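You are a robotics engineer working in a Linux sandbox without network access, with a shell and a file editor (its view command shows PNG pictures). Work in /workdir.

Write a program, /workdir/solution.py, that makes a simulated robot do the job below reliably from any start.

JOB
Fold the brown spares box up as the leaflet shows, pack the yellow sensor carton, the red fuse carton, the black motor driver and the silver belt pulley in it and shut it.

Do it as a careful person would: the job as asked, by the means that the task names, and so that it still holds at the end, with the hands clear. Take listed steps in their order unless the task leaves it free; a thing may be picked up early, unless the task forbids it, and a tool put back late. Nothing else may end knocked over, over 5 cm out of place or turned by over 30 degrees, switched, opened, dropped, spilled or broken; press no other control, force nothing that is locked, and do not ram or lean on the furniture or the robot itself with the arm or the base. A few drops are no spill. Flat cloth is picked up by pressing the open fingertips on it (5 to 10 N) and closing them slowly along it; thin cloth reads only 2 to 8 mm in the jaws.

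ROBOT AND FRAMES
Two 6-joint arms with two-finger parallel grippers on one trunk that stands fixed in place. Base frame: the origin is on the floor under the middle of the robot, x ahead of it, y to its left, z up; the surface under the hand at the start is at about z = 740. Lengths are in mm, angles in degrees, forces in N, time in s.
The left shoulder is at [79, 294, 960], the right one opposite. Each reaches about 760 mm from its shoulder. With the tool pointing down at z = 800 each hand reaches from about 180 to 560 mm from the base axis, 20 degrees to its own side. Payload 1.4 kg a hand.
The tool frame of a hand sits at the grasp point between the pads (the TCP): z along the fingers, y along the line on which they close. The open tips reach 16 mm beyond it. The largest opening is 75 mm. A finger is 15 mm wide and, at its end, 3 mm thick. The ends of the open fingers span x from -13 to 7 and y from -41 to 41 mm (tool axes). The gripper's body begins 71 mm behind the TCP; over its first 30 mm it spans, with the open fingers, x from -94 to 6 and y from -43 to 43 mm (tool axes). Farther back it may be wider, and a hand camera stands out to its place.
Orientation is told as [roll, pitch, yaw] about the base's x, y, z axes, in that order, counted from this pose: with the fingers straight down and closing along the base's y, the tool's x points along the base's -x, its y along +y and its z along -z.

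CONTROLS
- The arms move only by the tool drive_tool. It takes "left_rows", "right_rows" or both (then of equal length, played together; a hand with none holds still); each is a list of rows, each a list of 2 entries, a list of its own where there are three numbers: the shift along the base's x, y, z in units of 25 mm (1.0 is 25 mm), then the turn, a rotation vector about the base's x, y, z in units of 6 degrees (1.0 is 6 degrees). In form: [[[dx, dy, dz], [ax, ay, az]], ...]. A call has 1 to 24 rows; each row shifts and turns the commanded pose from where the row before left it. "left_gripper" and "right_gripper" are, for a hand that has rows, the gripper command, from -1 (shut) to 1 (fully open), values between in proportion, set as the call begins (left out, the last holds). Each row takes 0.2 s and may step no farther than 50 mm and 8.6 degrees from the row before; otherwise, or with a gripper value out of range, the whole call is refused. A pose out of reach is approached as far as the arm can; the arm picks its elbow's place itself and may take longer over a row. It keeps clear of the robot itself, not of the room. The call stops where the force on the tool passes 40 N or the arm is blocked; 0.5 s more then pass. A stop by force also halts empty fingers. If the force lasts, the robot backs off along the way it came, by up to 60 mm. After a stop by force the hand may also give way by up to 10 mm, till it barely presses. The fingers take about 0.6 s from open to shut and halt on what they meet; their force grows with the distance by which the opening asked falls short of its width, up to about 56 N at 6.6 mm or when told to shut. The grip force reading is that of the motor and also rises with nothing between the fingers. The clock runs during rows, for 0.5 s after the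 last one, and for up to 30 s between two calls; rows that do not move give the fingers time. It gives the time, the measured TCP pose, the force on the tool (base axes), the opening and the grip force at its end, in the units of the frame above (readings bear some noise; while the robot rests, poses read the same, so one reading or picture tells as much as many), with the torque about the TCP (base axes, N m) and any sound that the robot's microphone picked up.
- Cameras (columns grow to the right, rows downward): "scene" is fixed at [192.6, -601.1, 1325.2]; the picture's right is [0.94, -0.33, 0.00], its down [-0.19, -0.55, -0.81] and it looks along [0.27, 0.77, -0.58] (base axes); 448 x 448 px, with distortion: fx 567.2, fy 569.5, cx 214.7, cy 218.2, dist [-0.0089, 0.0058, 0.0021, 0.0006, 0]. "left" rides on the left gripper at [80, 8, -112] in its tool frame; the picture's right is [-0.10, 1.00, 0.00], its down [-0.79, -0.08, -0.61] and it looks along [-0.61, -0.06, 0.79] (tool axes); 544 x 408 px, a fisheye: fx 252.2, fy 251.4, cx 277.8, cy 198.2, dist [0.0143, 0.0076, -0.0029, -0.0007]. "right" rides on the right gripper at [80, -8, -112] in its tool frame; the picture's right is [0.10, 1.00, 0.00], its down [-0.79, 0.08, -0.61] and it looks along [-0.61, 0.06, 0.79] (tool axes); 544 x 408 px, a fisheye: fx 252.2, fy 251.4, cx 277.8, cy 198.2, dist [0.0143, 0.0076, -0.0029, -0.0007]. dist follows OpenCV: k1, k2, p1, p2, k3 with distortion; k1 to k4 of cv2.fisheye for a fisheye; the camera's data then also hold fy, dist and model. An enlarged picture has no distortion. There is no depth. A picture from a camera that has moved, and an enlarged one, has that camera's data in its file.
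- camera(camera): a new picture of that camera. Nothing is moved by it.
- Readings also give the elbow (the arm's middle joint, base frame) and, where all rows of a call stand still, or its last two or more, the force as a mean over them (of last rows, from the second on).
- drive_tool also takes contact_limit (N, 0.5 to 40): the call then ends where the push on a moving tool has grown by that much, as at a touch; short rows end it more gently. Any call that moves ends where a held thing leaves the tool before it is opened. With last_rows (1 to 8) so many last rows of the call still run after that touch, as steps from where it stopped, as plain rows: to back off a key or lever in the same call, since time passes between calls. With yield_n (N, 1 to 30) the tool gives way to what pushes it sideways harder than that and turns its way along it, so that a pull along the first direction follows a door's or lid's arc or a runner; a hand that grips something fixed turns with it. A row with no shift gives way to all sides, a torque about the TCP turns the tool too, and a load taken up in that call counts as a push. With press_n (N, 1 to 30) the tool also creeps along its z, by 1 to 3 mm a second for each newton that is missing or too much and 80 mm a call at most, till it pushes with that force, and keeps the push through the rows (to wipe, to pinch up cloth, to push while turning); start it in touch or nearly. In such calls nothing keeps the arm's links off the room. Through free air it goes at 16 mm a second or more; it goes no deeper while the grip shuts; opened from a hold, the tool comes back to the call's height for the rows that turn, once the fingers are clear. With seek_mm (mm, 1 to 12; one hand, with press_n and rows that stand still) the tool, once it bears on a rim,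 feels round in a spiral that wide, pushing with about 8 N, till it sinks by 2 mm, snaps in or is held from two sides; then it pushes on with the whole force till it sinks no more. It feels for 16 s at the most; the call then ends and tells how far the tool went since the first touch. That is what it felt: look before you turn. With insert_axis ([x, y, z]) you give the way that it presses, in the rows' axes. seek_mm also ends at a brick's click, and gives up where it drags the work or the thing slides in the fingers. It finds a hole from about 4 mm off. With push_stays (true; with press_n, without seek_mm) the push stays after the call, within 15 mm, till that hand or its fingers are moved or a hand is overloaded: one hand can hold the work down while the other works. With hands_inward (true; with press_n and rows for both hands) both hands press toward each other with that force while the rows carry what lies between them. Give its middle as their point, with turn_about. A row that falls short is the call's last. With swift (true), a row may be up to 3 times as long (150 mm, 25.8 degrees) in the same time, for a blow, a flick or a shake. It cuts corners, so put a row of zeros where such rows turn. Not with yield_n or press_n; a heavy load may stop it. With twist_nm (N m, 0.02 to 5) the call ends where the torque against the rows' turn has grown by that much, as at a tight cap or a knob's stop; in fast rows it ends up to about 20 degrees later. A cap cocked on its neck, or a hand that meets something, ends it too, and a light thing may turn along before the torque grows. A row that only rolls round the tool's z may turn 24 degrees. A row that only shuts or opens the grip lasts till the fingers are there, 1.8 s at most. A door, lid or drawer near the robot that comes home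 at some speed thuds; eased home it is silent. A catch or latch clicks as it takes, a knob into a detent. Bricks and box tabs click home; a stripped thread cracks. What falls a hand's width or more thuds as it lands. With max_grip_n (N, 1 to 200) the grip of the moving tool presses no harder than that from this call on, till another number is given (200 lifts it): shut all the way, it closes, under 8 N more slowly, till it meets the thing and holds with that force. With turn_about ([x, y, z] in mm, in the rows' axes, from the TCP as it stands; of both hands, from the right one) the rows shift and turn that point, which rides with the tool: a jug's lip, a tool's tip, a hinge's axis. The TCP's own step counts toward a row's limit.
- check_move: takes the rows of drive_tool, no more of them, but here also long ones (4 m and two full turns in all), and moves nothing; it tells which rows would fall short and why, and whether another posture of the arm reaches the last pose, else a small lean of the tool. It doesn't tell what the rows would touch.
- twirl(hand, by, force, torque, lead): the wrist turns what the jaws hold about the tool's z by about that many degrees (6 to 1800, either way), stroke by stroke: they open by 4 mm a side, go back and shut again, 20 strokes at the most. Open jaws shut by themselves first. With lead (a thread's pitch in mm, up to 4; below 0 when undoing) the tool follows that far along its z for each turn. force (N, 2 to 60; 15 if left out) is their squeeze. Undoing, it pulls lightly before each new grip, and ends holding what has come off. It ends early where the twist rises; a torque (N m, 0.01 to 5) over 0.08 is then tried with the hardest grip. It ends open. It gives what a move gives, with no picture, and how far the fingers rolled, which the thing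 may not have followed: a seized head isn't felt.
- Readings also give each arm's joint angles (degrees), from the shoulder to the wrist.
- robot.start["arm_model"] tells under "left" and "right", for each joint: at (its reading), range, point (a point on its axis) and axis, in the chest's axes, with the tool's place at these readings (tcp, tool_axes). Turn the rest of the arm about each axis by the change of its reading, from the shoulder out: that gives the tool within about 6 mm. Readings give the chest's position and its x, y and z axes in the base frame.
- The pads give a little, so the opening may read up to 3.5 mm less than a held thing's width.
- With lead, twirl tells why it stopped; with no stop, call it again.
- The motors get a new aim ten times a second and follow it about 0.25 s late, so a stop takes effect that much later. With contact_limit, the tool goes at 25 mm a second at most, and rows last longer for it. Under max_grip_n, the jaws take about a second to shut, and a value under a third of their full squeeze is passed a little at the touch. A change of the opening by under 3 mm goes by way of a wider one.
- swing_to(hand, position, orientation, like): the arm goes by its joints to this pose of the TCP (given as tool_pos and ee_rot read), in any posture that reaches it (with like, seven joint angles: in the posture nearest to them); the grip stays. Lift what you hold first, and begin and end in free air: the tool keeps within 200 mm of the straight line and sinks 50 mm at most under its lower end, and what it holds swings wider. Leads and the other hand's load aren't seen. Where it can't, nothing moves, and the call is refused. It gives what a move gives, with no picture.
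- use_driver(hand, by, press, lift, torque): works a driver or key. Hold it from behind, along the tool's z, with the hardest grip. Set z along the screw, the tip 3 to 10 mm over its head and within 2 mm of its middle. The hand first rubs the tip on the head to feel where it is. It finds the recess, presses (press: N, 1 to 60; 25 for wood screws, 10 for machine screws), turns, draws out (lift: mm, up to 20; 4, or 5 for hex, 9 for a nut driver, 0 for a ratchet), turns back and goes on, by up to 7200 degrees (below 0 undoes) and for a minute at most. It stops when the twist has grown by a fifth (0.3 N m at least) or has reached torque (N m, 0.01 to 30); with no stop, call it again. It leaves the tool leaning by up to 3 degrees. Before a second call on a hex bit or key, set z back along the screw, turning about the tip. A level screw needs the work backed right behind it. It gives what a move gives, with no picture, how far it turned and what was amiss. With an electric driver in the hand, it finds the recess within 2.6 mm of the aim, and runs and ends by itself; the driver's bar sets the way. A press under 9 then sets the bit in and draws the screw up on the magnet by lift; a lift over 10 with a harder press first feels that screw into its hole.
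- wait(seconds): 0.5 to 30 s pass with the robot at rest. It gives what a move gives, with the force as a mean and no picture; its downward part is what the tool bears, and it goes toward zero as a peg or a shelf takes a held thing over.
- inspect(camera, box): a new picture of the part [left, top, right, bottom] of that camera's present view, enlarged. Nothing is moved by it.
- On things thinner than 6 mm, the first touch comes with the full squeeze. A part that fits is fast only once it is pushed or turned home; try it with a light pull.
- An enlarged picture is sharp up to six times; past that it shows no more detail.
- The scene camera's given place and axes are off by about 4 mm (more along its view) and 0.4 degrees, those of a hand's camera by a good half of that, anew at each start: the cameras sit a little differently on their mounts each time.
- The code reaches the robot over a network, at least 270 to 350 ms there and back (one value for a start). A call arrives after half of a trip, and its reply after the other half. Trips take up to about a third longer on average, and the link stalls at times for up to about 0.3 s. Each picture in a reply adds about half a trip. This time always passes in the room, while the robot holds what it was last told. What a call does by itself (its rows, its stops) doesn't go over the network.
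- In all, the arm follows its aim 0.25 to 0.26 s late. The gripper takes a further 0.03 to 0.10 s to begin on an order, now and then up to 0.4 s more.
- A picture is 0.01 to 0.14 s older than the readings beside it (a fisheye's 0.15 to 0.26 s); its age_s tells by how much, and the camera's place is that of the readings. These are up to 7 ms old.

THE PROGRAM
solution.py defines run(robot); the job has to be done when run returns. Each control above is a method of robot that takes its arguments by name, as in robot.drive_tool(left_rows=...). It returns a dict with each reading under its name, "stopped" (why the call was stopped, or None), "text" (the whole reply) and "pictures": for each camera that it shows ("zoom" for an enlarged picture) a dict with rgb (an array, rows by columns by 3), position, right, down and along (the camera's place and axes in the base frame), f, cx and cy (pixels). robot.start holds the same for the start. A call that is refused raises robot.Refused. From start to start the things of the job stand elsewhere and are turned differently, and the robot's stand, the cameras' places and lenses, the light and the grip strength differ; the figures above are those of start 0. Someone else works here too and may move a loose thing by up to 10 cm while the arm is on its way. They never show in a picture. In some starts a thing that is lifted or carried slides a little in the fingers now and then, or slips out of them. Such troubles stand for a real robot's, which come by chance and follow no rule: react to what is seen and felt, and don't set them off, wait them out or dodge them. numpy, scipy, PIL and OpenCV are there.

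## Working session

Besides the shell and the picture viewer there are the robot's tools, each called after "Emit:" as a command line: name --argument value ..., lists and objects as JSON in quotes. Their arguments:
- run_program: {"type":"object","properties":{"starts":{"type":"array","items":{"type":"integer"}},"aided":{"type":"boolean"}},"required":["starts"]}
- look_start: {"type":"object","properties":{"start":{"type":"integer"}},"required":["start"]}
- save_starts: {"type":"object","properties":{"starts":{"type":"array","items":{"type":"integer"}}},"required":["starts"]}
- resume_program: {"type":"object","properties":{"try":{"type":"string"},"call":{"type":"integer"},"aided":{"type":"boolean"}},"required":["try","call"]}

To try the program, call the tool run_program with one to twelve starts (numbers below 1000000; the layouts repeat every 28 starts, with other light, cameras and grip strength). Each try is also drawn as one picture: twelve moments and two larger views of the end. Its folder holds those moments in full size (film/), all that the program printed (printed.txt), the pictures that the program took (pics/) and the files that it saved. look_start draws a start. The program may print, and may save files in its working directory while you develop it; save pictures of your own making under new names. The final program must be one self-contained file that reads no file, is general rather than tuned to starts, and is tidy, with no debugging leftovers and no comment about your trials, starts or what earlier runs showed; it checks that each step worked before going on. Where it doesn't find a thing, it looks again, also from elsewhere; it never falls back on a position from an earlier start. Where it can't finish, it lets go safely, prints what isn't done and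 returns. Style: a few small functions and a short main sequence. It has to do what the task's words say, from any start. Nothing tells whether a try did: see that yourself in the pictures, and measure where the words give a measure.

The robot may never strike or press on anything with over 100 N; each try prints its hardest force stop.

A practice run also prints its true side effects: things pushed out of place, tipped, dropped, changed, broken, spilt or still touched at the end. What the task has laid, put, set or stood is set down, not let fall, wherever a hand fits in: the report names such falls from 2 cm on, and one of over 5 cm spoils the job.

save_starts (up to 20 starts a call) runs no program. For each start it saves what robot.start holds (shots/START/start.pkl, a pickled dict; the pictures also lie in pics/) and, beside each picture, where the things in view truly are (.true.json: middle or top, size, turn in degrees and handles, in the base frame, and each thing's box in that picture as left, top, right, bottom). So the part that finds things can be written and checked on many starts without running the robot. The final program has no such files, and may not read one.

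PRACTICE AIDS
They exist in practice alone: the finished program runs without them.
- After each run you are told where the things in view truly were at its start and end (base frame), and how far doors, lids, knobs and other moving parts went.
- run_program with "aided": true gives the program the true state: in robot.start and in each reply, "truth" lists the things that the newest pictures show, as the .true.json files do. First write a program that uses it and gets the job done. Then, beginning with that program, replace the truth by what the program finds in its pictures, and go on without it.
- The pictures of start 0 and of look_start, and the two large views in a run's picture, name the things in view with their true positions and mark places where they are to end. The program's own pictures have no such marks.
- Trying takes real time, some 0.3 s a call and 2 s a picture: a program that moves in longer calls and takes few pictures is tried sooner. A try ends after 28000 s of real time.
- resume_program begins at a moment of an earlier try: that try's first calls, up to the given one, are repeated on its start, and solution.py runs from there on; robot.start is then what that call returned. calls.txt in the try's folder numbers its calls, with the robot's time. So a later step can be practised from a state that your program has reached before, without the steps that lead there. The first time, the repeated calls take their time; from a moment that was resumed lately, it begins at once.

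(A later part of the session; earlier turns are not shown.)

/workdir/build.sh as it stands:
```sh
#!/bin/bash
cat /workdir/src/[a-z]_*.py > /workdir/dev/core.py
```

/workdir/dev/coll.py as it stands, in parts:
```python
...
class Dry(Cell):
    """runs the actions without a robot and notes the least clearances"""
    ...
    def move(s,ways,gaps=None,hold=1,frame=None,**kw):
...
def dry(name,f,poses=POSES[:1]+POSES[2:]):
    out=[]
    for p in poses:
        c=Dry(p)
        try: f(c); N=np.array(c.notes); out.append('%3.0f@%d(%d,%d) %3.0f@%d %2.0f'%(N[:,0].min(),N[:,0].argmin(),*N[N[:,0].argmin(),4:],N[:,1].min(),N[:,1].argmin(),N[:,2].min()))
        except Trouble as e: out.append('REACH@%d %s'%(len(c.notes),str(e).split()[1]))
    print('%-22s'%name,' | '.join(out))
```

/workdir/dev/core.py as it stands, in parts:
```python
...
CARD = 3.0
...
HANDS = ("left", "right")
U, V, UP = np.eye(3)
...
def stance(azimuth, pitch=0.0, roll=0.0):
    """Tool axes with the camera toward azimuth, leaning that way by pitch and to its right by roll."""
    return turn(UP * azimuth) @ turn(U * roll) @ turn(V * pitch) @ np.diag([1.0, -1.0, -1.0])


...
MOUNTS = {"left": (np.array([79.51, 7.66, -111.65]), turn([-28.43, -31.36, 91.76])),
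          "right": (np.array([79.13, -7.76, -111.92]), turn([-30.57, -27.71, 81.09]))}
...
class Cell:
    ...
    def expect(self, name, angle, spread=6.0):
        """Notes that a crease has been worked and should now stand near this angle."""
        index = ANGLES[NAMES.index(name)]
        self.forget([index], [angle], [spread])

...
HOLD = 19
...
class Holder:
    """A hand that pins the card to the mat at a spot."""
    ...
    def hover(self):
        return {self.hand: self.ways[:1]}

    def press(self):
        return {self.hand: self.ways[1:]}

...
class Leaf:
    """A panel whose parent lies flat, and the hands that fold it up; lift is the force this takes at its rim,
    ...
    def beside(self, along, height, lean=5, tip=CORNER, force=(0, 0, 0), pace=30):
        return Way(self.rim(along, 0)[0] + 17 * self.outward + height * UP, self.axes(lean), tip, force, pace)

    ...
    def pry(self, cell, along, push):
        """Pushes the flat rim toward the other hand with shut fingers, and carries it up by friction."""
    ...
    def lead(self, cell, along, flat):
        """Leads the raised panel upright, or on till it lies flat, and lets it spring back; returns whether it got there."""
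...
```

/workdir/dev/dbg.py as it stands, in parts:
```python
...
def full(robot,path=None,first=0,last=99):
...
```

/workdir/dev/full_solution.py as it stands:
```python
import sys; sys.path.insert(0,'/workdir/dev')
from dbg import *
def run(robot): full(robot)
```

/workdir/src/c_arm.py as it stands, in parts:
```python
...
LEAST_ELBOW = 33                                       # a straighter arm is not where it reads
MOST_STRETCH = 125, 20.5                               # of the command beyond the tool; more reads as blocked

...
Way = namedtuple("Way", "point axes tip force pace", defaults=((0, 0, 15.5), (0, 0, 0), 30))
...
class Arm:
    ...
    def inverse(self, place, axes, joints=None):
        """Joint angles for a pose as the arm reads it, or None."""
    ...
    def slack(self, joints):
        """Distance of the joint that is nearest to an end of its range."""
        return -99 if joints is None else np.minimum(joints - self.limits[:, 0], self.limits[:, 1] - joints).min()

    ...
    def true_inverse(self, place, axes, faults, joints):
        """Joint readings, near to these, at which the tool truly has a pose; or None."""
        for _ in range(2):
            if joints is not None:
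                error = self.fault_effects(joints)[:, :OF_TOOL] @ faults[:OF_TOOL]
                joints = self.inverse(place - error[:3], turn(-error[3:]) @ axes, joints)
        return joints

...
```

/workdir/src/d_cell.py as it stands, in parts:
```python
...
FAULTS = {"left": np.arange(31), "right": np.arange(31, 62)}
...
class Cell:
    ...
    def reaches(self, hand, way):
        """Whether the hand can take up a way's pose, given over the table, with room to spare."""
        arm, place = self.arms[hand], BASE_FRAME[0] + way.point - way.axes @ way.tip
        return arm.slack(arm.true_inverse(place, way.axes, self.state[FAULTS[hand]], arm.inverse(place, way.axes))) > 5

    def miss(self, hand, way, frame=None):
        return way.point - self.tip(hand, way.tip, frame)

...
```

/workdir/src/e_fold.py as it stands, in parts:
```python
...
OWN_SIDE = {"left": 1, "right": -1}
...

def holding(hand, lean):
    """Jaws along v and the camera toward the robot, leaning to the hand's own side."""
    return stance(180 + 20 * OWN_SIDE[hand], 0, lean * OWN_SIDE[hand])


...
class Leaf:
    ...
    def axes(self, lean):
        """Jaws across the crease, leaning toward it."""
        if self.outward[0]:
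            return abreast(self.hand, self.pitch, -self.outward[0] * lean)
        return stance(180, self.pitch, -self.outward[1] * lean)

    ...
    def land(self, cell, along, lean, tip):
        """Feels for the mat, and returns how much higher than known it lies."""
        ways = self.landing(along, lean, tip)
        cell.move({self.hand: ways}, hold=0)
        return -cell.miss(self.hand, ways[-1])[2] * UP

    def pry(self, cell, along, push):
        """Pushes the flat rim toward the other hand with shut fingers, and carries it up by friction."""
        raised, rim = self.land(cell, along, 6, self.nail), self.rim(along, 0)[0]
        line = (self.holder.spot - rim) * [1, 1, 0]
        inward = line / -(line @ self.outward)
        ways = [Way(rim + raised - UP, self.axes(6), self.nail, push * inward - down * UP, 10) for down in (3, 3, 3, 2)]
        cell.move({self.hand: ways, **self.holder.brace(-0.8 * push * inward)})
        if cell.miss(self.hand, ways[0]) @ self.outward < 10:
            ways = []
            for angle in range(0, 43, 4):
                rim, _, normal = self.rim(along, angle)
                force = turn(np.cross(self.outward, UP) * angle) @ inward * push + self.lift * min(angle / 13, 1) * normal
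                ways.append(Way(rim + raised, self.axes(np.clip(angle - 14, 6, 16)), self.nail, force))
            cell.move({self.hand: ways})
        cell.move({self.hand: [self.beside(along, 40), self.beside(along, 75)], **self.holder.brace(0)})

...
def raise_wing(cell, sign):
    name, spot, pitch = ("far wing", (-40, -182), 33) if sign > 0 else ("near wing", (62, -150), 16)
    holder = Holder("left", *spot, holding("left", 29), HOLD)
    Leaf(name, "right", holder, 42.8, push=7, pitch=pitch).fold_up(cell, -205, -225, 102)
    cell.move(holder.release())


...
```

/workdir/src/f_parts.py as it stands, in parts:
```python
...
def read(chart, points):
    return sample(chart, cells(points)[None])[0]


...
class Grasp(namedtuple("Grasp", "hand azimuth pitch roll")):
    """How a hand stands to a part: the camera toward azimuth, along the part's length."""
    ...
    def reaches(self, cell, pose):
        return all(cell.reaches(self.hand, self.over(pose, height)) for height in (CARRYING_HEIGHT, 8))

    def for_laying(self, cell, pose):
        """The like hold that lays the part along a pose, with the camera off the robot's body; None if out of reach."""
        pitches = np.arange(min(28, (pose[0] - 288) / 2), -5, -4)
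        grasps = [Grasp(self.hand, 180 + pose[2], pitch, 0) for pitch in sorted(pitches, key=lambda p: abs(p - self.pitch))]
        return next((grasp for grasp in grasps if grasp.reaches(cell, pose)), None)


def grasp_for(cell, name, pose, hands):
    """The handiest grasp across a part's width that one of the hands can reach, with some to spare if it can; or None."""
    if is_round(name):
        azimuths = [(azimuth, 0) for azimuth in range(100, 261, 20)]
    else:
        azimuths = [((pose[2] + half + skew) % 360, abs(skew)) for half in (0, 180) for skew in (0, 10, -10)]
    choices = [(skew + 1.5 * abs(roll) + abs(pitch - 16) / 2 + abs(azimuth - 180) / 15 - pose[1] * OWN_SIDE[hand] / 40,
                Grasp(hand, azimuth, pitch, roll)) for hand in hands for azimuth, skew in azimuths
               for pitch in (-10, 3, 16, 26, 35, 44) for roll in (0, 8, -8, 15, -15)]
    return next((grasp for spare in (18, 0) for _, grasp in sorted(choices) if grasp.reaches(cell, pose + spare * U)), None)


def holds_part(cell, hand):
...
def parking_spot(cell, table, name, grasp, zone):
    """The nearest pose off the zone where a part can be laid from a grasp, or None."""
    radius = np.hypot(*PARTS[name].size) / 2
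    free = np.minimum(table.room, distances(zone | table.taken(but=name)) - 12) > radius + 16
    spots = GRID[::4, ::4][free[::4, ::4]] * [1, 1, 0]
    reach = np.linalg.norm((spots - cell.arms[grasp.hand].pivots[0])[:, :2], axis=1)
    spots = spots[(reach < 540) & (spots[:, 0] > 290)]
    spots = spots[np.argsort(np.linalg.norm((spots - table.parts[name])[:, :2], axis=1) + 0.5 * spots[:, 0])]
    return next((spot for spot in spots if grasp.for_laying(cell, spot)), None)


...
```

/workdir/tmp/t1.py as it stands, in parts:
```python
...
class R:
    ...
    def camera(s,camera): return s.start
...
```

```bash
cd /workdir && for r in 093_start31 093_start32; do ./lg $r 5 5 | tr '|' '\n' | cut -c1-130 | sed 's/l(62,-150,3)e([^)]*) b0.[89]//' | sed -n '8,36p' | tr '\n' ';'; echo; echo; done; grep -A3 -E '^t(52[0-9]|53[0-9]) r' runs/093_start31/stretch.txt | grep ' r ' | head -8
```

```text
t526 l(402,135,3)e(-8,9,-2) b0.7 r(402,-190,3)e(-2,9,-2) b0.6 (408,101,741,0,0);t528 l(402,135,75)e(-3,5,-2) r(402,-190,75)e(1,4,0);t530 l(0,155,115)e(-4,5,-2) r(0,-155,115)e(0,2,4); L53 l 160 (402,99,0); L54 r 225 (402,100,0) WT=77; W red(576,-46,2);t536 r(-139,-205,75)e(0,-1,0) l(62,-150,75)e(-8,3,3); L55 l 153 (399,98,0);t539 ; L56 r 200 (400,101,0);t541;t544 r(-139,-205,0)e(-3,-3,-2) b0.6;t546 r(-122,-205,-3)e(-1,5,3) b0.9 ;t550 r(-113,-205,26)e(78,31,14) b-0.0;t552 r(-139,-205,75)e(2,2,1) ; L57 r 213 (401,100,1);t554;t557 r(-139,-205,0)e(-5,-3,-2) b0.6;t559 r(-122,-205,-3)e(-3,4,2) b0.9 ;t563 r(-113,-205,26)e(83,34,14) b0.0 (403,97,742,3,0);t565 r(-139,-205,75)e(1,2,0) ; L58 r 210 (395,97,3);t567;t570 r(-139,-205,0)e(-5,-3,-2) b0.5;t572 r(-122,-205,-3)e(-1,4,2) b0.9 ;t576 r(-113,-205,26)e(71,25,10) b0.0 (400,94,742,5,0);t578 r(-139,-205,75)e(0,1,0) ; L59 r 212 (392,94,5);t580;

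t612 l(402,135,3)e(-9,10,-1) b0.8 r(402,-190,3)e(-5,4,-2) b0.7 (408,100,741,1,0);t614 l(402,135,75)e(-5,2,-2) r(402,-190,75)e(0,-2,1);t616 l(0,155,115)e(-3,5,1) r(0,-155,115)e(-3,-2,7); L62 l 162 (401,97,0); L63 r 225 (400,98,1) WT=76; W bla(300,346,0);t622 r(-139,-205,75)e(2,-5,3) l(62,-150,75)e(-6,0,3); L64 l 155 (397,96,0);t626 ; L65 r 191 (398,98,1);t628;t631 r(-139,-205,0)e(-8,-9,-1) b0.7;t634 r(-122,-205,-2)e(57,28,19) b0.1 ;t636 r(-139,-205,75)e(3,-4,3) ; L66 r 188 (399,100,1);t638;t641 r(-139,-205,0)e(-9,-7,-2) b0.5;[blocked];t646 r(-122,-205,-3)e(51,25,9) b0.3 ;t648 r(-139,-205,75)e(3,0,-3) ; L67 r 177 (399,99,1);t650;t653 r(-139,-205,0)e(-8,0,-2) b0.6;t656 r(-122,-205,-3)e(-1,6,2) b0.9  (410,100,742,1,0);t659 r(-113,-205,26)e(-4,2,-3) b0.9 (408,99,747,2,4) NG=16 FG=4;t662 r(-139,-205,75)e(-3,6,0)  (408,99,742,2,0) FG=2 NG=1; L68 r 196 (399,97,2);t664;t667 r(-139,-205,0)e(-9,-1,-2) b0.5;

t523 r 23 4.1 (0,3,0,0,-2,-1) (14,33,116,28,81,-73) (1,0,8) 12 
t526 r 17 3.1 (0,3,-1,0,-3,0) (21,36,110,29,79,-66) (-3,-5,6) 7 
t544 r 13 2.2 (0,2,1,-1,-1,0) (42,24,131,18,75,-44) (3,0,7) 11 
```

```bash
cd /workdir && cat > tmp/t14.py <<'EOF'
import sys; sys.path.insert(0,'dev')
from coll import *
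def leafrun(c,l,pry_at,along):
    c.move({l.hand:[l.beside(pry_at,75)],**l.holder.hover()}); c.move(l.holder.press()); l.pry(c,pry_at,l.push); c.expect(l.name,12); l.lead(c,along,True)
P=[(392,70,0),(402,100,0),(414,130,0)]
for pitch in (16,24):
  for spot,az,pi,lean in(((52,-168),200,0,29),((40,-170),200,0,29),((40,-170),200,-10,29),((40,-170),200,-18,27),((30,-170),200,-18,27),((40,-170),180,-12,29),((40,-170),215,-12,27)):
    dry('%d %s %d %d %d'%(pitch,spot[0],az,pi,lean),lambda c: leafrun(c,Leaf('near wing','right',Holder('left',*spot,stance(az,pi,lean),HOLD),42.8,pitch=pitch),-205,-225),P)
EOF
python3 tmp/t14.py
```

```text
16 52 200 0 29           5@4(13,6)  31@6 20 |   5@4(13,6)  41@6 26 |   5@4(13,6)  53@6 34
16 40 200 0 29          -2@4(13,6)  31@6 20 |  -2@4(13,6)  41@6 26 |  -2@4(13,6)  53@6 34
16 40 200 -10 29        10@4(13,6)  31@6 20 |  10@4(13,6)  41@6 26 |  10@4(13,6)  53@6 31
16 40 200 -18 27        16@11(13,6)  31@6  3 |  16@11(13,6)  41@6  8 |  16@11(13,6)  53@6  9
16 30 200 -18 27        15@10(13,6)  31@6 11 |  15@10(13,6)  41@6 15 |  15@10(13,6)  53@6 16
16 40 180 -12 29       REACH@0 left | REACH@0 left | REACH@0 left
16 40 215 -12 27        -7@9(13,6)  31@6 20 |  -7@9(13,6)  41@6 26 |  -7@9(13,6)  53@6 34
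24 52 200 0 29          13@4(13,6)  27@6 15 |  13@4(13,6)  38@6 21 |  13@4(13,6)  50@6 27
24 40 200 0 29           8@4(13,6)  27@6 15 |   8@4(13,6)  38@6 21 |   8@4(13,6)  50@6 27
24 40 200 -10 29        19@4(13,6)  27@6 15 |  19@4(13,6)  38@6 21 |  19@4(13,6)  50@6 27
24 40 200 -18 27        33@12(13,6)  27@6  3 |  33@12(13,6)  38@6  8 |  33@12(13,6)  50@6  9
24 30 200 -18 27        28@4(13,6)  27@6 11 |  28@4(13,6)  38@6 15 |  28@4(13,6)  50@6 16
24 40 180 -12 29       REACH@0 left | REACH@0 left | REACH@0 left
24 40 215 -12 27         5@4(13,6)  27@6 15 |   5@4(13,6)  38@6 21 |   5@4(13,6)  50@6 27
```

```bash
cd /workdir && python3 - <<'EOF'
p='src/e_fold.py'; s=open(p).read()
def rep(a,b,n=1):
    global s
    assert s.count(a)>=1,a
    s=s.replace(a,b)
rep('''    def pry(self, cell, along, push):
        """Pushes the flat rim toward the other hand with shut fingers, and carries it up by friction."""
        raised, rim = self.land(cell, along, 6, self.nail), self.rim(along, 0)[0]
''','''    def land_close(self, cell, along):
        """Sets the shut fingers on the mat close by the flat rim, and returns how much higher than known it lies."""
        raised = self.land(cell, along, 6, self.nail)
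        for gap in 6, 12:
            spot = Way(self.rim(along, 0)[0] + raised + gap * self.outward, self.axes(6), self.nail, pace=5)
            above = spot._replace(point=spot.point + 9 * UP)
            cell.move({self.hand: [self.beside(along, 12, 6, self.nail), above, above, spot._replace(point=spot.point - UP, pace=4),
                                   spot._replace(force=-4 * UP)]})
            if cell.miss(self.hand, spot)[2] > -CARD * 0.6:
                break
        return raised

    def pry(self, cell, along, push):
        """Pushes the flat rim toward the other hand with shut fingers, and carries it up by friction."""
        raised, rim = self.land_close(cell, along), self.rim(along, 0)[0]
''')
rep('''    name, spot, pitch = ("far wing", (-40, -182), 33) if sign > 0 else ("near wing", (62, -150), 16)
    holder = Holder("left", *spot, holding("left", 29), HOLD)
''','''    if sign > 0:
        name, pitch, holder = "far wing", 33, Holder("left", -40, -182, holding("left", 29), HOLD)
    else:
        name, pitch, holder = "near wing", 18, Holder("left", 40, -170, holding("left", 29, -10), HOLD)
''')
rep('''def holding(hand, lean):''','''def holding(hand, lean, pitch=0):''')
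rep('stance(180 + 20 * OWN_SIDE[hand], 0, lean * OWN_SIDE[hand])','stance(180 + 20 * OWN_SIDE[hand], pitch, lean * OWN_SIDE[hand])')
open(p,'w').write(s)
p='src/d_cell.py'; s=open(p).read()
rep('''        return arm.slack(arm.true_inverse(place, way.axes, self.state[FAULTS[hand]], arm.inverse(place, way.axes))) > 5
''','''        if (place + way.axes @ MOUNTS[hand][0])[0] < TRUNK_FRONT + 40:
            return False
        return arm.slack(arm.true_inverse(place, way.axes, self.state[FAULTS[hand]], arm.inverse(place, way.axes))) > 5
''')
rep('''        """Whether the hand can take up a way's pose, given over the table, with room to spare."""''','''        """Whether the hand can take up a way's pose over the table, with room to spare for its joints and camera."""''')
open(p,'w').write(s)
p='src/c_arm.py'; s=open(p).read()
rep('''MOST_STRETCH =''','''TRUNK_FRONT = 155
MOST_STRETCH =''')
open(p,'w').write(s)
p='src/f_parts.py'; s=open(p).read()
rep('''        """The like hold that lays the part along a pose, with the camera off the robot's body; None if out of reach."""
        pitches = np.arange(min(28, (pose[0] - 288) / 2), -5, -4)
        grasps = [Grasp(self.hand, 180 + pose[2], pitch, 0) for pitch in sorted(pitches, key=lambda p: abs(p - self.pitch))]
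''','''        """The like hold that lays the part along a pose; None if out of reach."""
        pitches = sorted(range(-4, 29, 4), key=lambda pitch: abs(pitch - self.pitch))
        grasps = [Grasp(self.hand, 180 + pose[2], pitch, 0) for pitch in pitches]
''')
open(p,'w').write(s)
EOF
./build.sh; grep KEEP runs/093_start3[12]/log.txt | grep -E 'k4|k7' ; cat > solution.py <<'EOF'
import sys; sys.path.insert(0,'/workdir/dev')
from dbg import *
def run(robot): full(robot,'093_start32/k4',5)
EOF
cat tmp/t9.py | head -30
```

```text
runs/093_start31/log.txt:KEEP k4 call 231
runs/093_start31/log.txt:KEEP k7 call 384
runs/093_start32/log.txt:KEEP k4 call 252
runs/093_start32/log.txt:KEEP k7 call 373
import sys,time,json,glob; sys.path.insert(0,'dev')
from coll import *
import core
rng=np.random.default_rng(0)
core.holds_part=lambda c,h: True
class T(Table):
    def __init__(s,name,pose): s.true={name:pose}; s.parts=dict(s.true)
    def watch(s,v): s.parts.update({k:p+np.r_[rng.normal(0,3,2),rng.normal(0,2)] for k,p in s.true.items()})
P=[]
for n in range(14):
    seen={}
    for f in glob.glob(f'shots/{n}/pics/*.true.json'):
        for x in json.load(open(f))['things']: seen[x['name']]=x
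    P+=[(k,np.r_[np.array(x['centre'][:2])-[9,0],x['yaw']]) for k,x in seen.items() if k in PARTS]
print(np.array([p for _,p in P]).min(0),np.array([p for _,p in P]).max(0))
for name,p in P+[(n,p+np.r_[rng.uniform(-70,40),rng.uniform(-70,70),40]) for n,p in P[::2]]:
    c=Dry((rng.uniform(365,400),rng.uniform(15,100),rng.uniform(-5,5))); t=T(name,p); t0=time.time()
    for h in HANDS: c.state[FAULTS[h]]+=rng.normal(0,1,31)*FAULT_SPREAD*.5
    try:
        g=pick_up(c,t,name); l=carry(c,g,slot_pose(c,name,0),CARRYING_HEIGHT); set_down(c,l,slot_pose(c,name,0)); look_in(c,t,g.hand)
        N=np.array(c.notes)
        if N[:,0].min()<10 or N[:,1].min()<10 or N[:,2].min()<1 or g.pitch-l.pitch>16: print(name[:3],p.round(),g.hand,np.round(g[1:]),round(l.pitch),N[:,:3].min(0).round(),round(time.time()-t0,1))
    except Trouble as e:
        import traceback; print(name[:3],p.round(),c.state[POSE].round(),len(c.notes),e,[f.name for f in traceback.extract_tb(e.__traceback__)],c.arms["right"].joints.round(),c.arms["right"].limits.T.round(),grasp_for(c,name,t.parts[name],HANDS))
```

Emit:
resume_program --try "093_start32" --call 252 --aided true

```text
start 32: the program ran to its end; ended at 1132 s after 271 calls; force stops 3, the hardest at 46 N; side effects: none; picture: runs/094_start32/film.png
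truly, at the start (base frame, mm): brown spares box middle [284.0, 63.0, 741.0], turned 178.0 degrees; yellow sensor carton middle [443.0, 269.0, 750.0], turned -93.0 degrees; brown spares box inside top [284.0, 61.0, 743.0], turned 178.0 degrees; red fuse carton middle [472.0, 111.0, 750.0], turned 179.0 degrees; black motor driver middle [540.0, 26.0, 749.0], turned 141.0 degrees; silver belt pulley middle [563.0, -193.0, 750.0], turned 159.0 degrees; brown spares box back wall middle [281.0, -39.0, 741.0], turned to -0.0 degrees (shut 90.0, open 0.0); brown spares box lid middle [278.0, -136.0, 741.0], turned to 0.0 degrees (shut 90.0, open 0.0); brown spares box left lid wing middle [377.0, -143.0, 741.0], turned to 0.0 degrees (shut 90.0, open 0.0); brown spares box left back ear middle [391.0, -42.0, 741.0], turned to 0.0 degrees (shut 90.0, open 0.0); brown spares box left front ear middle [397.0, 162.0, 741.0], turned to -0.0 degrees (shut 90.0, open 0.0); brown spares box inner wall middle [289.0, 222.0, 741.0], turned to -0.0 degrees (shut 90.0, open 0.0); brown spares box wall top middle [288.0, 194.0, 741.0], turned to -0.0 degrees (shut 90.0, open 0.0); brown spares box front wall middle [287.0, 165.0, 741.0], turned to -0.0 degrees (shut 90.0, open 0.0); brown spares box lid flap middle [275.0, -229.0, 741.0], turned to 0.0 degrees (shut 90.0, open 0.0); brown spares box right lid wing middle [179.0, -136.0, 741.0], turned to 0.0 degrees (shut 90.0, open 0.0)
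truly, at the end (base frame, mm): brown spares box middle [407.0, 62.0, 741.0], turned 180.0 degrees; yellow sensor carton middle [415.0, 191.0, 753.0], turned 175.0 degrees; brown spares box inside top [407.0, 60.0, 743.0], turned 180.0 degrees; red fuse carton middle [430.0, 107.0, 753.0], turned -176.0 degrees; black motor driver middle [305.0, 350.0, 749.0], turned -180.0 degrees; silver belt pulley middle [601.0, -201.0, 750.0], turned 156.0 degrees; brown spares box right lid wing middle [332.0, -141.0, 761.0], turned to 102.6 degrees (shut 90.0, open 0.0); brown spares box right front ear middle [298.0, 164.0, 742.0], turned to 0.1 degrees (shut 90.0, open 0.0); brown spares box lid flap middle [407.0, -204.0, 762.0], turned to 102.5 degrees (shut 90.0, open 0.0); brown spares box lid middle [407.0, -138.0, 742.0], turned to -0.0 degrees (shut 90.0, open 0.0); brown spares box wall top middle [408.0, 193.0, 742.0], turned to 0.2 degrees (shut 90.0, open 0.0); brown spares box inner wall middle [408.0, 221.0, 742.0], turned to -0.0 degrees (shut 90.0, open 0.0); brown spares box front wall middle [408.0, 164.0, 741.0], turned to -0.0 degrees (shut 90.0, open 0.0); brown spares box right back ear middle [298.0, -40.0, 742.0], turned to 0.3 degrees (shut 90.0, open 0.0); brown spares box back wall middle [407.0, -41.0, 742.0], turned to 0.0 degrees (shut 90.0, open 0.0); brown spares box right side middle [298.0, 62.0, 742.0], turned to 0.2 degrees (shut 90.0, open 0.0)
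truly, parts that move: brown spares box back wall turns from 90 (shut) to 0 (open) degrees: -0 at the start, -0.1 to 0.1 on the way, 0 at the end; brown spares box lid turns from 90 (shut) to 0 (open) degrees: 0 at the start, -0.1 to 0.1 on the way, -0 at the end; brown spares box left lid wing turns from 90 (shut) to 0 (open) degrees: 0 at the start, 0 to 172 on the way, 102.6 at the end; brown spares box left back ear turns from 90 (shut) to 0 (open) degrees: 0 at the start, 0 to 0.3 on the way, 0.2 at the end; brown spares box left front ear turns from 90 (shut) to 0 (open) degrees: -0 at the start, -0 to 0.1 on the way, 0 at the end; brown spares box inner wall turns from 90 (shut) to 0 (open) degrees: -0 at the start, -0.1 to 0.2 on the way, -0 at the end; brown spares box wall top turns from 90 (shut) to 0 (open) degrees: -0 at the start, -0.1 to 0.3 on the way, 0.2 at the end; brown spares box front wall turns from 90 (shut) to 0 (open) degrees: -0 at the start, -0.1 to 0.2 on the way, -0 at the end
```

```bash
cd /workdir; ./sm 094; ./lg 094_start32 5 7 | tr '|' '\n' | grep -E 'r\(-?1[123][0-9],-205|r\(0,-3|STEP|block' | sed -E 's/l\([-0-9]*,-1[78][0-9],3\)e\([^)]*\) b[01].[0-9]//' | tr '\n' ';'; ./lf 094_start32 5 7
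```

```text
094_start32: [5 ] TROUBLE stopped in row 4 (right hand): the force on the tool passed its limit at 40 N (the readings are from after the stop); the ; PRINT Trouble: stopped in row 4 (right hand): the force on the tool passed its limit at 40 N (the readings are from after the stop; [6 t792] [7 t854] [8 t916] [9 t966] [10 t1022] TROUBLE a move fell short ["left hand out of reach, approached as far as the arm can: row 5 (row 5: the arm would meet the robot's; PRINT Trouble: a move fell short; TROUBLE a move fell short ["left hand out of reach, approached as far as the arm can: row 8 (row 8: the arm would meet the robot's; PRINT Trouble: a move fell short; TROUBLE a move fell short ["left hand out of reach, approached as far as the arm can: row 4 (row 4: the arm would meet the robot's; PRINT Trouble: a move fell short; TROUBLE a move fell short ["left hand out of reach, approached as far as the arm can: row 4 (row 4: the arm would meet the robot's; PRINT Trouble: a move fell short; GAVE UP a move fell short; t1132
STEP 5 near wing up;t683 r(-139,-205,75)e(4,0,-2) l(40,-170,75)e(3,0,3);t692 r(-139,-205,0)e(-3,-2,-2) b0.6;t695 r(-128,-205,-2)e(-2,-1,0) b1.0;t697 r(-122,-205,-3)e(-1,-2,1) b0.9 ;t701 r(-113,-205,26)e(41,11,0) b0.4 (404,103,742,2,0) NG=6;t703 r(-139,-205,75)e(1,2,0) ;t724 r(-139,-205,0)e(-5,-4,-2) b0.6;t727 r(-128,-205,-2)e(-4,-3,0) b1.0;t730 r(-122,-205,-3)e(-4,-5,1) b1.0 ;t733 r(-113,-205,26)e(5,-4,5) b0.9 NG=56;t736 r(-139,-205,75)e(3,0,-1)  NG=26;STEP 6 far wing up;t803 r(139,-205,75)e(3,-1,3) l(-40,-182,75)e(-3,-1,1);t812 r(139,-205,0)e(-4,1,-2) b0.8;t815 r(128,-205,-2)e(-3,1,1) b1.0;t817 r(122,-205,-3)e(3,1,3) b0.9 ;t821 r(113,-205,25)e(3,2,1) b0.9 FG=38;t823 r(139,-205,75)e(0,-1,-5)  FG=16;STEP 7 flap up;t865 r(0,-328,75)e(0,3,-2) l(-10,-175,75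)e(-2,0,3);t874 r(0,-328,0)e(-4,1,-1) b0.8;t877 r(0,-317,-1)e(-2,0,0) b1.0;t879 r(0,-311,-2)e(-3,-1,1) b0.9 ;t883 r(0,-303,26)e(-3,0,1) b0.9 F=38;t886 r(0,-328,75)e(0,-1,-1)  F=14;t891 r(0,-328,0)e(-3,-1,0) g40 b0.9;t913 r(0,-328,75)e(-3,2,-4) g40  F=103;
STEP 5 near wing up: FS=0FW=0NS=0 L[FW=90FS=90] TROUBLE stopped in row 4 (right hand): the force on the tool passed its limit at 40 N (the readings are from after the stop); the commanded pose is now the measured one [] L[] NG=6 L[NG=4] NG=56 NG=26 L[NG=24] NG=18 NG=78 NG=115 NG=57 NG=53 L[NG=54] NG=102 NG=119 NG=132 NG=147 NG=160 NG=172 NG=121 NG=103 L[NG=106] 
STEP 6 far wing up: L[NG=108] FG=38 FG=16 L[FG=16] FG=6 FG=97 FG=126 FG=144 FG=156 FG=172 FG=114 FG=103 L[FG=102] 
STEP 7 flap up: L[FG=99] L[] L[] 
```

```bash
cd /workdir && grep -n -B7 -m2 'TROUBLE a move' runs/094_start32/log.txt | cut -c1-250; grep -n -B4 'TROUBLE stopped' runs/094_start32/log.txt | cut -c1-250;  head -c 600 runs/094_start32/calls.txt; echo; grep -n 'TROUBLE a move' runs/09[34]_start32/log.txt | cut -c100-300; ls runs/094_start32
```

```text
231-STEP 10 black motor driver packed
232-t1027 l(298,346,88)e(0,1,1) r(300,-280,130)e(-1,-1,0) 
233- L49 l 132 (347,110,-1)
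234-  W red(420,97,1) bla(294,342,3)
235-t1030 l(294,342,44)e(-1,0,-3) g70 
236- L50 l 71 (345,108,-2)
237-  W
238:TROUBLE a move fell short ["left hand out of reach, approached as far as the arm can: row 5 (row 5: the arm would meet the robot's body; short by 5.0 mm and 0.0 degrees)"]
--
249- L52 r 169 (348,94,-1)
250-t1054 l(293,340,88)e(2,1,1) r(300,-280,130)e(0,1,3) 
251- L53 l 138 (346,107,-1)
252-  W red(420,94,2) bla(293,338,0)
253-t1057 l(293,338,44)e(-3,1,1) g70 
254- L54 l 84 (346,107,-1)
255-  W
256:TROUBLE a move fell short ["left hand out of reach, approached as far as the arm can: row 8 (row 8: the arm would meet the robot's body; short by 4.0 mm and 1.0 degrees)"]
3- L1 l 36 (378,50,5) FW=90 FS=90 FFE=90 NFE=90
4- L2 r 0 (378,50,5)
5-  W
6-t597 l(376,85,3)e(-20,30,30) b1.8 r(402,-239,3)e(38,237,0) b-3.6 (354,42,742,12,0) NFE=0
7:TROUBLE stopped in row 4 (right hand): the force on the tool passed its limit at 40 N (the readings are from after the stop); the commanded pose is now the measured one []
1 1.1 s swing_to
2 2.4 s swing_to
3 2.8 s camera
4 4.6 s camera
5 7.2 s drive_tool
6 7.3 s camera
7 8.0 s camera
8 12.5 s drive_tool
9 12.7 s camera
10 13.4 s camera
11 19.9 s drive_tool
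12 20.1 s camera
13 22.8 s drive_tool
14 23.1 s camera
15 26.4 s drive_tool
16 28.5 s drive_tool
17 30.4 s drive_tool
18 35.0 s drive_tool
19 38.3 s drive_tool
20 39.5 s drive_tool
21 41.8 s drive_tool
22 43.5 s drive_tool
23 43.9 s camera
24 48.0 s drive_tool
25 48.2 s camera
26 50.8 s drive_tool
27 51.2 s camera
28 54.4 s drive_tool
29 56.5 s drive_tool
30 58.4 s drive_tool
31 62.0 s drive_tool
32 65.3 s dri
as the arm can: row 4 (row 4: the arm would meet the robot's body; short by 4.0 mm and 0.0 degrees)"]
as the arm can: row 4 (row 4: the arm would meet the robot's body; short by 5.0 mm and 0.0 degrees)"]
as the arm can: row 4 (row 4: the arm would meet the robot's body; short by 4.0 mm and 0.0 degrees)"]
as the arm can: row 4 (row 4: the arm would meet the robot's body; short by 5.0 mm and 0.0 degrees)"]
as the arm can: row 5 (row 5: the arm would meet the robot's body; short by 5.0 mm and 0.0 degrees)"]
as the arm can: row 8 (row 8: the arm would meet the robot's body; short by 4.0 mm and 1.0 degrees)"]
as the arm can: row 4 (row 4: the arm would meet the robot's body; short by 5.0 mm and 0.0 degrees)"]
as the arm can: row 4 (row 4: the arm would meet the robot's body; short by 3.0 mm and 0.0 degrees)"]
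calls.txt
film
film.png
k5.pkl
k6.pkl
k7.pkl
k8.pkl
k9.pkl
log.txt
pics
printed.txt
solution.py
stretch.txt
```

```bash
cd /workdir && python3 - <<'EOF'
p='src/f_parts.py'; s=open(p).read()
def rep(a,b,n=1):
    global s
    assert s.count(a)>=1,a
    s=s.replace(a,b)
rep('''    return next((grasp for spare in (18, 0) for _, grasp in sorted(choices) if grasp.reaches(cell, pose + spare * U)), None)
''','''    return next((grasp for spare in (18, 0) for _, grasp in sorted(choices)
                 if grasp.reaches(cell, pose + spare * U) and grasp.reaches(cell, pose - spare / 2 * U)), None)
''')
rep('(spots[:, 0] > 290)','(spots[:, 0] > 300)')
open(p,'w').write(s)
EOF
./build.sh; cp dev/full_solution.py solution.py; python3 - <<'EOF'
import sys; sys.path.insert(0,'/workdir/dev')
from coll import *
c=Dry((400,100,0))
for p in (294,345,3),(310,345,3),(270,300,20),(250,300,70),(600,-200,10):
    print(p,grasp_for(c,'black motor driver',np.array(p,float),HANDS),grasp_for(c,'silver belt pulley',np.array(p,float),HANDS))
EOF
```

```text
(294, 345, 3) Grasp(hand='left', azimuth=np.float64(183.0), pitch=3, roll=0) Grasp(hand='left', azimuth=140, pitch=16, roll=0)
(310, 345, 3) Grasp(hand='left', azimuth=np.float64(183.0), pitch=3, roll=0) Grasp(hand='left', azimuth=160, pitch=16, roll=0)
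(270, 300, 20) Grasp(hand='left', azimuth=np.float64(200.0), pitch=-10, roll=0) Grasp(hand='left', azimuth=120, pitch=16, roll=0)
(250, 300, 70) Grasp(hand='left', azimuth=np.float64(250.0), pitch=16, roll=0) Grasp(hand='left', azimuth=100, pitch=16, roll=0)
(600, -200, 10) Grasp(hand='right', azimuth=np.float64(190.0), pitch=26, roll=0) Grasp(hand='right', azimuth=180, pitch=26, roll=0)
```

Emit:
run_program --starts '[33,34]' --aided true

```text
start 33: the program ran to its end; ended at 995 s after 478 calls; force stops 0; side effects: silver belt pulley was let fall 3 cm into its place; picture: runs/095_start33/film.png
truly, at the start (base frame, mm): brown spares box middle [415.0, 0.0, 741.0], turned 169.0 degrees; yellow sensor carton middle [631.0, -34.0, 750.0], turned 14.0 degrees; brown spares box inside top [414.0, -2.0, 743.0], turned 169.0 degrees; red fuse carton middle [623.0, 75.0, 750.0], turned 43.0 degrees; black motor driver middle [603.0, -148.0, 749.0], turned -166.0 degrees; silver belt pulley middle [553.0, -315.0, 750.0], turned -90.0 degrees; brown spares box right front ear middle [327.0, 122.0, 741.0], turned to -0.0 degrees (shut 90.0, open 0.0); brown spares box right side middle [307.0, 21.0, 741.0], turned to -0.0 degrees (shut 90.0, open 0.0); brown spares box right lid wing middle [278.0, -180.0, 741.0], turned to 0.0 degrees (shut 90.0, open 0.0); brown spares box front wall middle [434.0, 100.0, 741.0], turned to -0.0 degrees (shut 90.0, open 0.0); brown spares box wall top middle [440.0, 129.0, 741.0], turned to -0.0 degrees (shut 90.0, open 0.0); brown spares box inner wall middle [446.0, 156.0, 741.0], turned to -0.0 degrees (shut 90.0, open 0.0); brown spares box lid middle [376.0, -196.0, 741.0], turned to 0.0 degrees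 (shut 90.0, open 0.0); brown spares box right back ear middle [288.0, -79.0, 741.0], turned to 0.0 degrees (shut 90.0, open 0.0); brown spares box lid flap middle [358.0, -286.0, 741.0], turned to 0.0 degrees (shut 90.0, open 0.0); brown spares box back wall middle [395.0, -100.0, 741.0], turned to -0.0 degrees (shut 90.0, open 0.0)
truly, at the end (base frame, mm): brown spares box middle [406.0, 103.0, 741.0], turned 179.0 degrees; yellow sensor carton middle [424.0, 128.0, 753.0], turned -2.0 degrees; brown spares box inside top [406.0, 101.0, 743.0], turned 179.0 degrees; red fuse carton middle [436.0, 79.0, 753.0], turned 1.0 degrees; black motor driver middle [376.0, 79.0, 752.0], turned 179.0 degrees; silver belt pulley middle [350.0, 137.0, 763.0], turned -124.0 degrees; brown spares box wall top middle [407.0, 176.0, 793.0], turned to 81.8 degrees (shut 90.0, open 0.0); brown spares box right lid wing middle [327.0, -99.0, 761.0], turned to 102.5 degrees (shut 90.0, open 0.0); brown spares box right side middle [322.0, 104.0, 767.0], turned to 89.9 degrees (shut 90.0, open 0.0); brown spares box inner wall middle [407.0, 172.0, 768.0], turned to 97.3 degrees (shut 90.0, open 0.0); brown spares box front wall middle [407.0, 179.0, 767.0], turned to 89.5 degrees (shut 90.0, open 0.0); brown spares box lid flap middle [401.0, -163.0, 762.0], turned to 102.4 degrees (shut 90.0, open 0.0); brown spares box lid middle [403.0, -97.0, 741.0], turned to -0.0 degrees (shut 90.0, open 0.0); brown spares box right back ear middle [349.0, 31.0, 767.0], turned to 92.0 degrees (shut 90.0, open 0.0); brown spares box left lid wing middle [478.0, -101.0, 761.0], turned to 102.4 degrees (shut 90.0, open 0.0); brown spares box back wall middle [404.0, 0.0, 741.0], turned to 0.0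 degrees (shut 90.0, open 0.0)
truly, parts that move: brown spares box right front ear turns from 90 (shut) to 0 (open) degrees: -0 at the start, -76 to 144.1 on the way, 89.6 at the end; brown spares box right side turns from 90 (shut) to 0 (open) degrees: -0 at the start, -0 to 160.2 on the way, 89.9 at the end; brown spares box right lid wing turns from 90 (shut) to 0 (open) degrees: 0 at the start, 0 to 172 on the way, 102.5 at the end; brown spares box front wall turns from 90 (shut) to 0 (open) degrees: -0 at the start, -1.5 to 90.5 on the way, 89.5 at the end; brown spares box wall top turns from 90 (shut) to 0 (open) degrees: -0 at the start, -0.3 to 98.3 on the way, 81.8 at the end; brown spares box inner wall turns from 90 (shut) to 0 (open) degrees: -0 at the start, -1.5 to 110.6 on the way, 97.3 at the end; brown spares box lid turns from 90 (shut) to 0 (open) degrees: 0 at the start, -0.2 to 1.2 on the way, -0 at the end; brown spares box right back ear turns from 90 (shut) to 0 (open) degrees: 0 at the start, -76 to 172 on the way, 92 at the end

start 34: the program ran to its end; ended at 1250 s after 577 calls; force stops 1, the hardest at 40 N; side effects: none; picture: runs/095_start34/film.png
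truly, at the start (base frame, mm): brown spares box middle [303.0, -52.0, 741.0], turned 165.0 degrees; yellow sensor carton middle [493.0, 223.0, 750.0], turned -103.0 degrees; brown spares box inside top [303.0, -54.0, 743.0], turned 165.0 degrees; red fuse carton middle [535.0, 74.0, 750.0], turned 16.0 degrees; black motor driver middle [527.0, -67.0, 749.0], turned 125.0 degrees; silver belt pulley middle [494.0, -179.0, 750.0], turned 97.0 degrees; brown spares box inner wall middle [346.0, 102.0, 741.0], turned to -0.0 degrees (shut 90.0, open 0.0); brown spares box wall top middle [338.0, 74.0, 741.0], turned to -0.0 degrees (shut 90.0, open 0.0); brown spares box front wall middle [330.0, 46.0, 741.0], turned to -0.0 degrees (shut 90.0, open 0.0); brown spares box back wall middle [276.0, -151.0, 741.0], turned to -0.0 degrees (shut 90.0, open 0.0); brown spares box right front ear middle [225.0, 76.0, 741.0], turned to -0.0 degrees (shut 90.0, open 0.0); brown spares box left front ear middle [436.0, 18.0, 741.0], turned to -0.0 degrees (shut 90.0, open 0.0); brown spares box lid middle [250.0, -244.0, 741.0], turned to 0.0 degrees (shut 90.0, open 0.0); brown spares box left back ear middle [382.0, -179.0, 741.0], turned to 0.0 degrees (shut 90.0, open 0.0); brown spares box left lid wing middle [345.0, -274.0, 741.0], turned to 0.0 degrees (shut 90.0, open 0.0); brown spares box right back ear middle [170.0, -121.0, 741.0], turned to 0.0 degrees (shut 90.0, open 0.0)
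truly, at the end (base frame, mm): brown spares box middle [344.0, -132.0, 741.0], turned -150.0 degrees; yellow sensor carton middle [353.0, -94.0, 753.0], turned -151.0 degrees; brown spares box inside top [344.0, -133.0, 743.0], turned -150.0 degrees; red fuse carton middle [385.0, -134.0, 753.0], turned 28.0 degrees; black motor driver middle [330.0, -177.0, 752.0], turned -145.0 degrees; silver belt pulley middle [289.0, -129.0, 753.0], turned 105.0 degrees; brown spares box wall top middle [307.0, -68.0, 793.0], turned to 81.6 degrees (shut 90.0, open 0.0); brown spares box inner wall middle [309.0, -71.0, 768.0], turned to 97.5 degrees (shut 90.0, open 0.0); brown spares box right side middle [270.0, -173.0, 767.0], turned to 89.3 degrees (shut 90.0, open 0.0); brown spares box front wall middle [306.0, -65.0, 767.0], turned to 89.5 degrees (shut 90.0, open 0.0); brown spares box right back ear middle [332.0, -224.0, 767.0], turned to 87.9 degrees (shut 90.0, open 0.0); brown spares box left side middle [417.0, -90.0, 767.0], turned to 88.9 degrees (shut 90.0, open 0.0); brown spares box left back ear middle [428.0, -166.0, 768.0], turned to 92.8 degrees (shut 90.0, open 0.0); brown spares box back wall middle [393.0, -219.0, 751.0], turned to 21.5 degrees (shut 90.0, open 0.0); brown spares box right lid wing middle [371.0, -333.0, 803.0], turned to 102.3 degrees (shut 90.0, open 0.0); brown spares box lid middle [438.0, -298.0, 784.0], turned to -2.4 degrees (shut 90.0, open 0.0)
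truly, parts that move: brown spares box inner wall turns from 90 (shut) to 0 (open) degrees: -0 at the start, -2.4 to 108.3 on the way, 97.5 at the end; brown spares box wall top turns from 90 (shut) to 0 (open) degrees: -0 at the start, -0.3 to 98.4 on the way, 81.6 at the end; brown spares box front wall turns from 90 (shut) to 0 (open) degrees: -0 at the start, -5.2 to 90.7 on the way, 89.5 at the end; brown spares box back wall turns from 90 (shut) to 0 (open) degrees: -0 at the start, -1 to 28.3 on the way, 21.5 at the end; brown spares box right front ear turns from 90 (shut) to 0 (open) degrees: -0 at the start, -74.4 to 143.8 on the way, 89.6 at the end; brown spares box left front ear turns from 90 (shut) to 0 (open) degrees: -0 at the start, -21 to 149.9 on the way, 89.6 at the end; brown spares box lid turns from 90 (shut) to 0 (open) degrees: 0 at the start, -2.4 to 9.9 on the way, -2.4 at the end; brown spares box left back ear turns from 90 (shut) to 0 (open) degrees: 0 at the start, -21 to 172.1 on the way, 92.8 at the end
```

```bash
cd /workdir; ./sm 095; for r in 095_start33 095_start34; do ./lf $r 0 1; ./lf $r 4 7; done
```

```text
095_start33: [0 t8] [1 t82] [2 t156] [3 t250] [4 t370] click; [5 t439] [6 t529] [7 t590] [8 t651] [9 t716] [10 t750] TROUBLE the right hand cannot reach [406.  99. 855.] []; PRINT Trouble: the right hand cannot reach [406.  99. 855.]; [11 t797] TROUBLE a move fell short ['right hand out of reach, approached as far as the arm can: row 4 (row 4: the arm would meet the other ; PRINT Trouble: a move fell short; TROUBLE a move fell short ['left hand out of reach, approached as far as the arm can: row 1 (row 1: the arm would meet the other a; TROUBLE a move fell short ['right hand out of reach, approached as far as the arm can: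 row 8 (row 8: the arm would meet the other ; TROUBLE a move fell short ['left hand out of reach, approached as far as the arm can: row 1 (row 1: the arm would meet the other a; TROUBLE a move fell short ['left hand out of reach, approached as far as the arm can: row 1 (row 1: the arm would meet the other a; PRINT Trouble: the silver belt pulley is not to be seen; PRINT Trouble: the silver belt pulley is not to be seen; PRINT Trouble: the silver belt pulley is not to be seen; GAVE UP the silver belt pulley is not to be seen; t995
095_start34: [0 t7] TROUBLE stopped in row 2 (right hand): the force on the tool passed its limit at 40 N (the readings are from after the stop); the ; PRINT Trouble: stopped in row 2 (right hand): the force on the tool passed its limit at 40 N (the readings are from after the stop; PRINT Trouble: the silver belt pulley meets something; [1 t284] [2 t357] [3 t458] [4 t579] click; [5 t651] [6 t742] [7 t803] [8 t864] [9 t900] [10 t928] [11 t964] TROUBLE a move fell short ['right hand out of reach, approached as far as the arm can: row 2 (row 2: the arm would meet the other ; PRINT Trouble: a move fell short; [12 t1093] [13 t1101] TROUBLE the right hand cannot reach [ 462. -332.  955.] []; PRINT Trouble: the right hand cannot reach [ 462. -332.  955.]; TROUBLE the right hand cannot reach [ 467. -334.  956.] []; PRINT Trouble: the right hand cannot reach [ 467. -334.  956.]; TROUBLE the right hand cannot reach [ 474. -348.  956.] []; PRINT Trouble: the right hand cannot reach [ 474. -348.  956.]; TROUBLE the right hand cannot reach [ 466. -338.  952.] []; PRINT Trouble: the right hand cannot reach [ 466. -338.  952.]; GAVE UP the right hand cannot reach [ 466. -338.  952.]; t1249

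STEP 0 far side wall up: FS=36 FS=13 L[FS=12] FS=93 FS=122 FS=135 FS=138 FS=142 FS=144 FS=146 FS=149 FS=160 FS=105 FS=95 L[FS=95] 
STEP 1 near side wall up: FS=90 NS=8 slip L[NS=9] NS=105 NS=127 NS=134 NS=135 NS=138 NS=141 NS=143 NS=146 NS=149 NS=112 NS=94 L[NS=94] 

STEP 4 front wall rolled over: L[] FW=10 FW=0 L[FW=10] FW=64 FW=29 L[FW=28] FW=90 L[FW=92] 
STEP 5 near wing up: L[FS=90] L[] L[] L[] NG=9 L[NG=7] NG=109 NG=132 NG=143 NG=153 NG=172 NG=118 NG=103 L[NG=115] 
STEP 6 far wing up: L[NG=107] L[NG=105] FG=38 FG=16 L[FG=14] FG=14 FG=99 FG=122 FG=140 FG=156 FG=172 FG=110 FG=102 L[FG=111] 
STEP 7 flap up: L[FG=105] L[] L[] 

STEP 0 far side wall up: TROUBLE stopped in row 2 (right hand): the force on the tool passed its limit at 40 N (the readings are from after the stop); the commanded pose is now the measured one [] FS=11 slip L[FS=10] FS=7 FS=91 FS=109 FS=135 FS=137 FS=139 FS=96 FS=81 L[FS=87] FS=107 FS=119 FS=129 FS=135 FS=138 FS=140 FS=142 FS=144 FS=96 FS=85 L[] 
STEP 1 near side wall up: NS=9 slip L[NS=9] NS=105 NS=127 NS=134 NS=138 NS=140 NS=142 NS=145 NS=148 NS=117 NS=94 L[NS=94] 

STEP 4 front wall rolled over: L[] L[] FW=12 FW=0 L[FW=12] FW=68 FW=32 L[FW=31] FW=91FS=87 NS=90FS=90 FS=88 BW=2 BW=-0 L[FW=90] 
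STEP 5 near wing up: L[FS=90NS=90] L[] L[] NG=9 L[NG=8] NG=82 NG=108 NG=124 NG=143 NG=157 NG=172 NG=114 NG=103 L[NG=112] 
STEP 6 far wing up: L[NG=107] L[NG=105] FG=33 FG=13 L[FG=12] FG=93 FG=119 FG=144 FG=158 FG=172 FG=107 FG=102 L[FG=108] 
STEP 7 flap up: L[FG=105] L[] L[] 
```

```bash
cd /workdir && ./lg 095_start33 10 11 | tr '|' '\n' | cut -c1-260 | head -64
```

```text
/workdir/runs/095_start33
STEP 10 black motor driver packed
t756 r(604,-150,88)e(-1,2,5) l(300,280,130)e(1,5,2)
 L75 r 36 (406,99,-1)
 W bla(599,-150,14)
t759 r(599,-150,44)e(2,1,4) g70
 L76 r 38 (405,99,-1)
 W
t762 r(597,-150,8)e(-3,-1,0) g70 b0.9
t764 r(597,-150,8)e(-3,-2,-1) g42 b0.8
t766 r(597,-150,32)e(-5,-2,-12) g42 bla(600,-150,760,-166,1)
t770 r(372,74,88)e(-3,1,-6) g42 bla(375,76,823,180,3)
 L77 r 359 (406,99,-1)
t775 r(373,74,7)e(-3,1,6) g42 b1.2 bla(376,77,753,179,2)
t776 r(373,74,8)e(-3,1,4) g52 b1.8 NBE=92 bla(376,77,752,179,0)
t779 r(373,74,88)e(1,3,-4) g51
TROUBLE the right hand cannot reach [406. 99. 855.] []
PRINT Trouble: the right hand cannot reach [406. 99. 855.]
t780 l(297,285,147)e(0,1,0)
t782 r(367,76,90)e(0,0,0) g51
t783
t786 l(297,285,177)e(-2,1,0)
t788 r(367,76,120)e(0,0,-5) g66
t789 l(300,280,130)e(-3,2,-2)
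t793 r(300,-280,130)e(1,0,2) g66
t797
 L78 l 346 (404,97,-1)
 L79 r 397 (409,98,-1)
 zoom
KEEP k10 call 360
STEP 11 silver belt pulley packed
t802 r(568,-320,88)e(5,-3,1) l(300,280,130)e(6,1,-3)
 L80 r 63 (408,100,-1)
 W sil(550,-314,-8)
t805 r(550,-314,44)e(3,-2,-1) g67
 L81 r 32 (410,101,-1)
 W
t809 r(547,-312,8)e(1,0,-1) g67 b0.8
t811 r(547,-312,8)e(1,0,-1) g37 b0.6
t813 r(547,-312,32)e(-3,1,-12) g37 sil(549,-313,762,-90,1)
t818 r(365,128,88)e(-2,3,-2) g37 sil(368,132,830,-90,3)
 L82 r 299 (406,100,-1)
TROUBLE a move fell short ['right hand out of reach, approached as far as the arm can: row 4 (row 4: the arm would meet the other arm; short by 13.0 mm and 0.0 degrees)']
PRINT Trouble: a move fell short
TROUBLE a move fell short ['left hand out of reach, approached as far as the arm can: row 1 (row 1: the arm would meet the other arm; short by 4.0 mm and 0.0 degrees)']
t823 r(357,131,66)e(15,21,85) g37 sil(382,154,887,-91,9)
TROUBLE a move fell short ['right hand out of reach, approached as far as the arm can: row 8 (row 8: the arm would meet the other arm; short by 7.0 mm and 0.0 degrees)']
t827 (406,103,741,-1,0) yel(424,128,753,-2,0) red(436,79,753,1,0) bla(376,79,752,179,0) sil(350,137,763,-124,90)
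TROUBLE a move fell short ['left hand out of reach, approached as far as the arm can: row 1 (row 1: the arm would meet the other arm; short by 15.0 mm and 1.0 degrees)']
TROUBLE a move fell short ['left hand out of reach, approached as far as the arm can: row 1 (row 1: the arm would meet the other arm; short by 9.0 mm and 0.0 degrees)']
t831 r(357,131,-22)e(7,9,127) g52
t832 l(300,280,130)e(7,1,-65)
t836 r(300,-280,130)e(18,9,136) g52
t841
 L83 l 354 (404,99,-1)
 L84 r 422 (409,101,-1)
t844 l(450,200,140)e(3,-1,0) r(300,-280,130)e(1,3,-1)
 L85 l 127 (405,102,-1)
 W
t848 r(450,-200,140)e(1,1,-2) l(300,280,130)e(9,-2,0)
 L86 r 162 (406,102,-1)
 W
t851 l(490,110,140)e(3,-2,1) r(300,-280,130)e(5,2,-1)
 L87 l 118 (404,100,-2)
```

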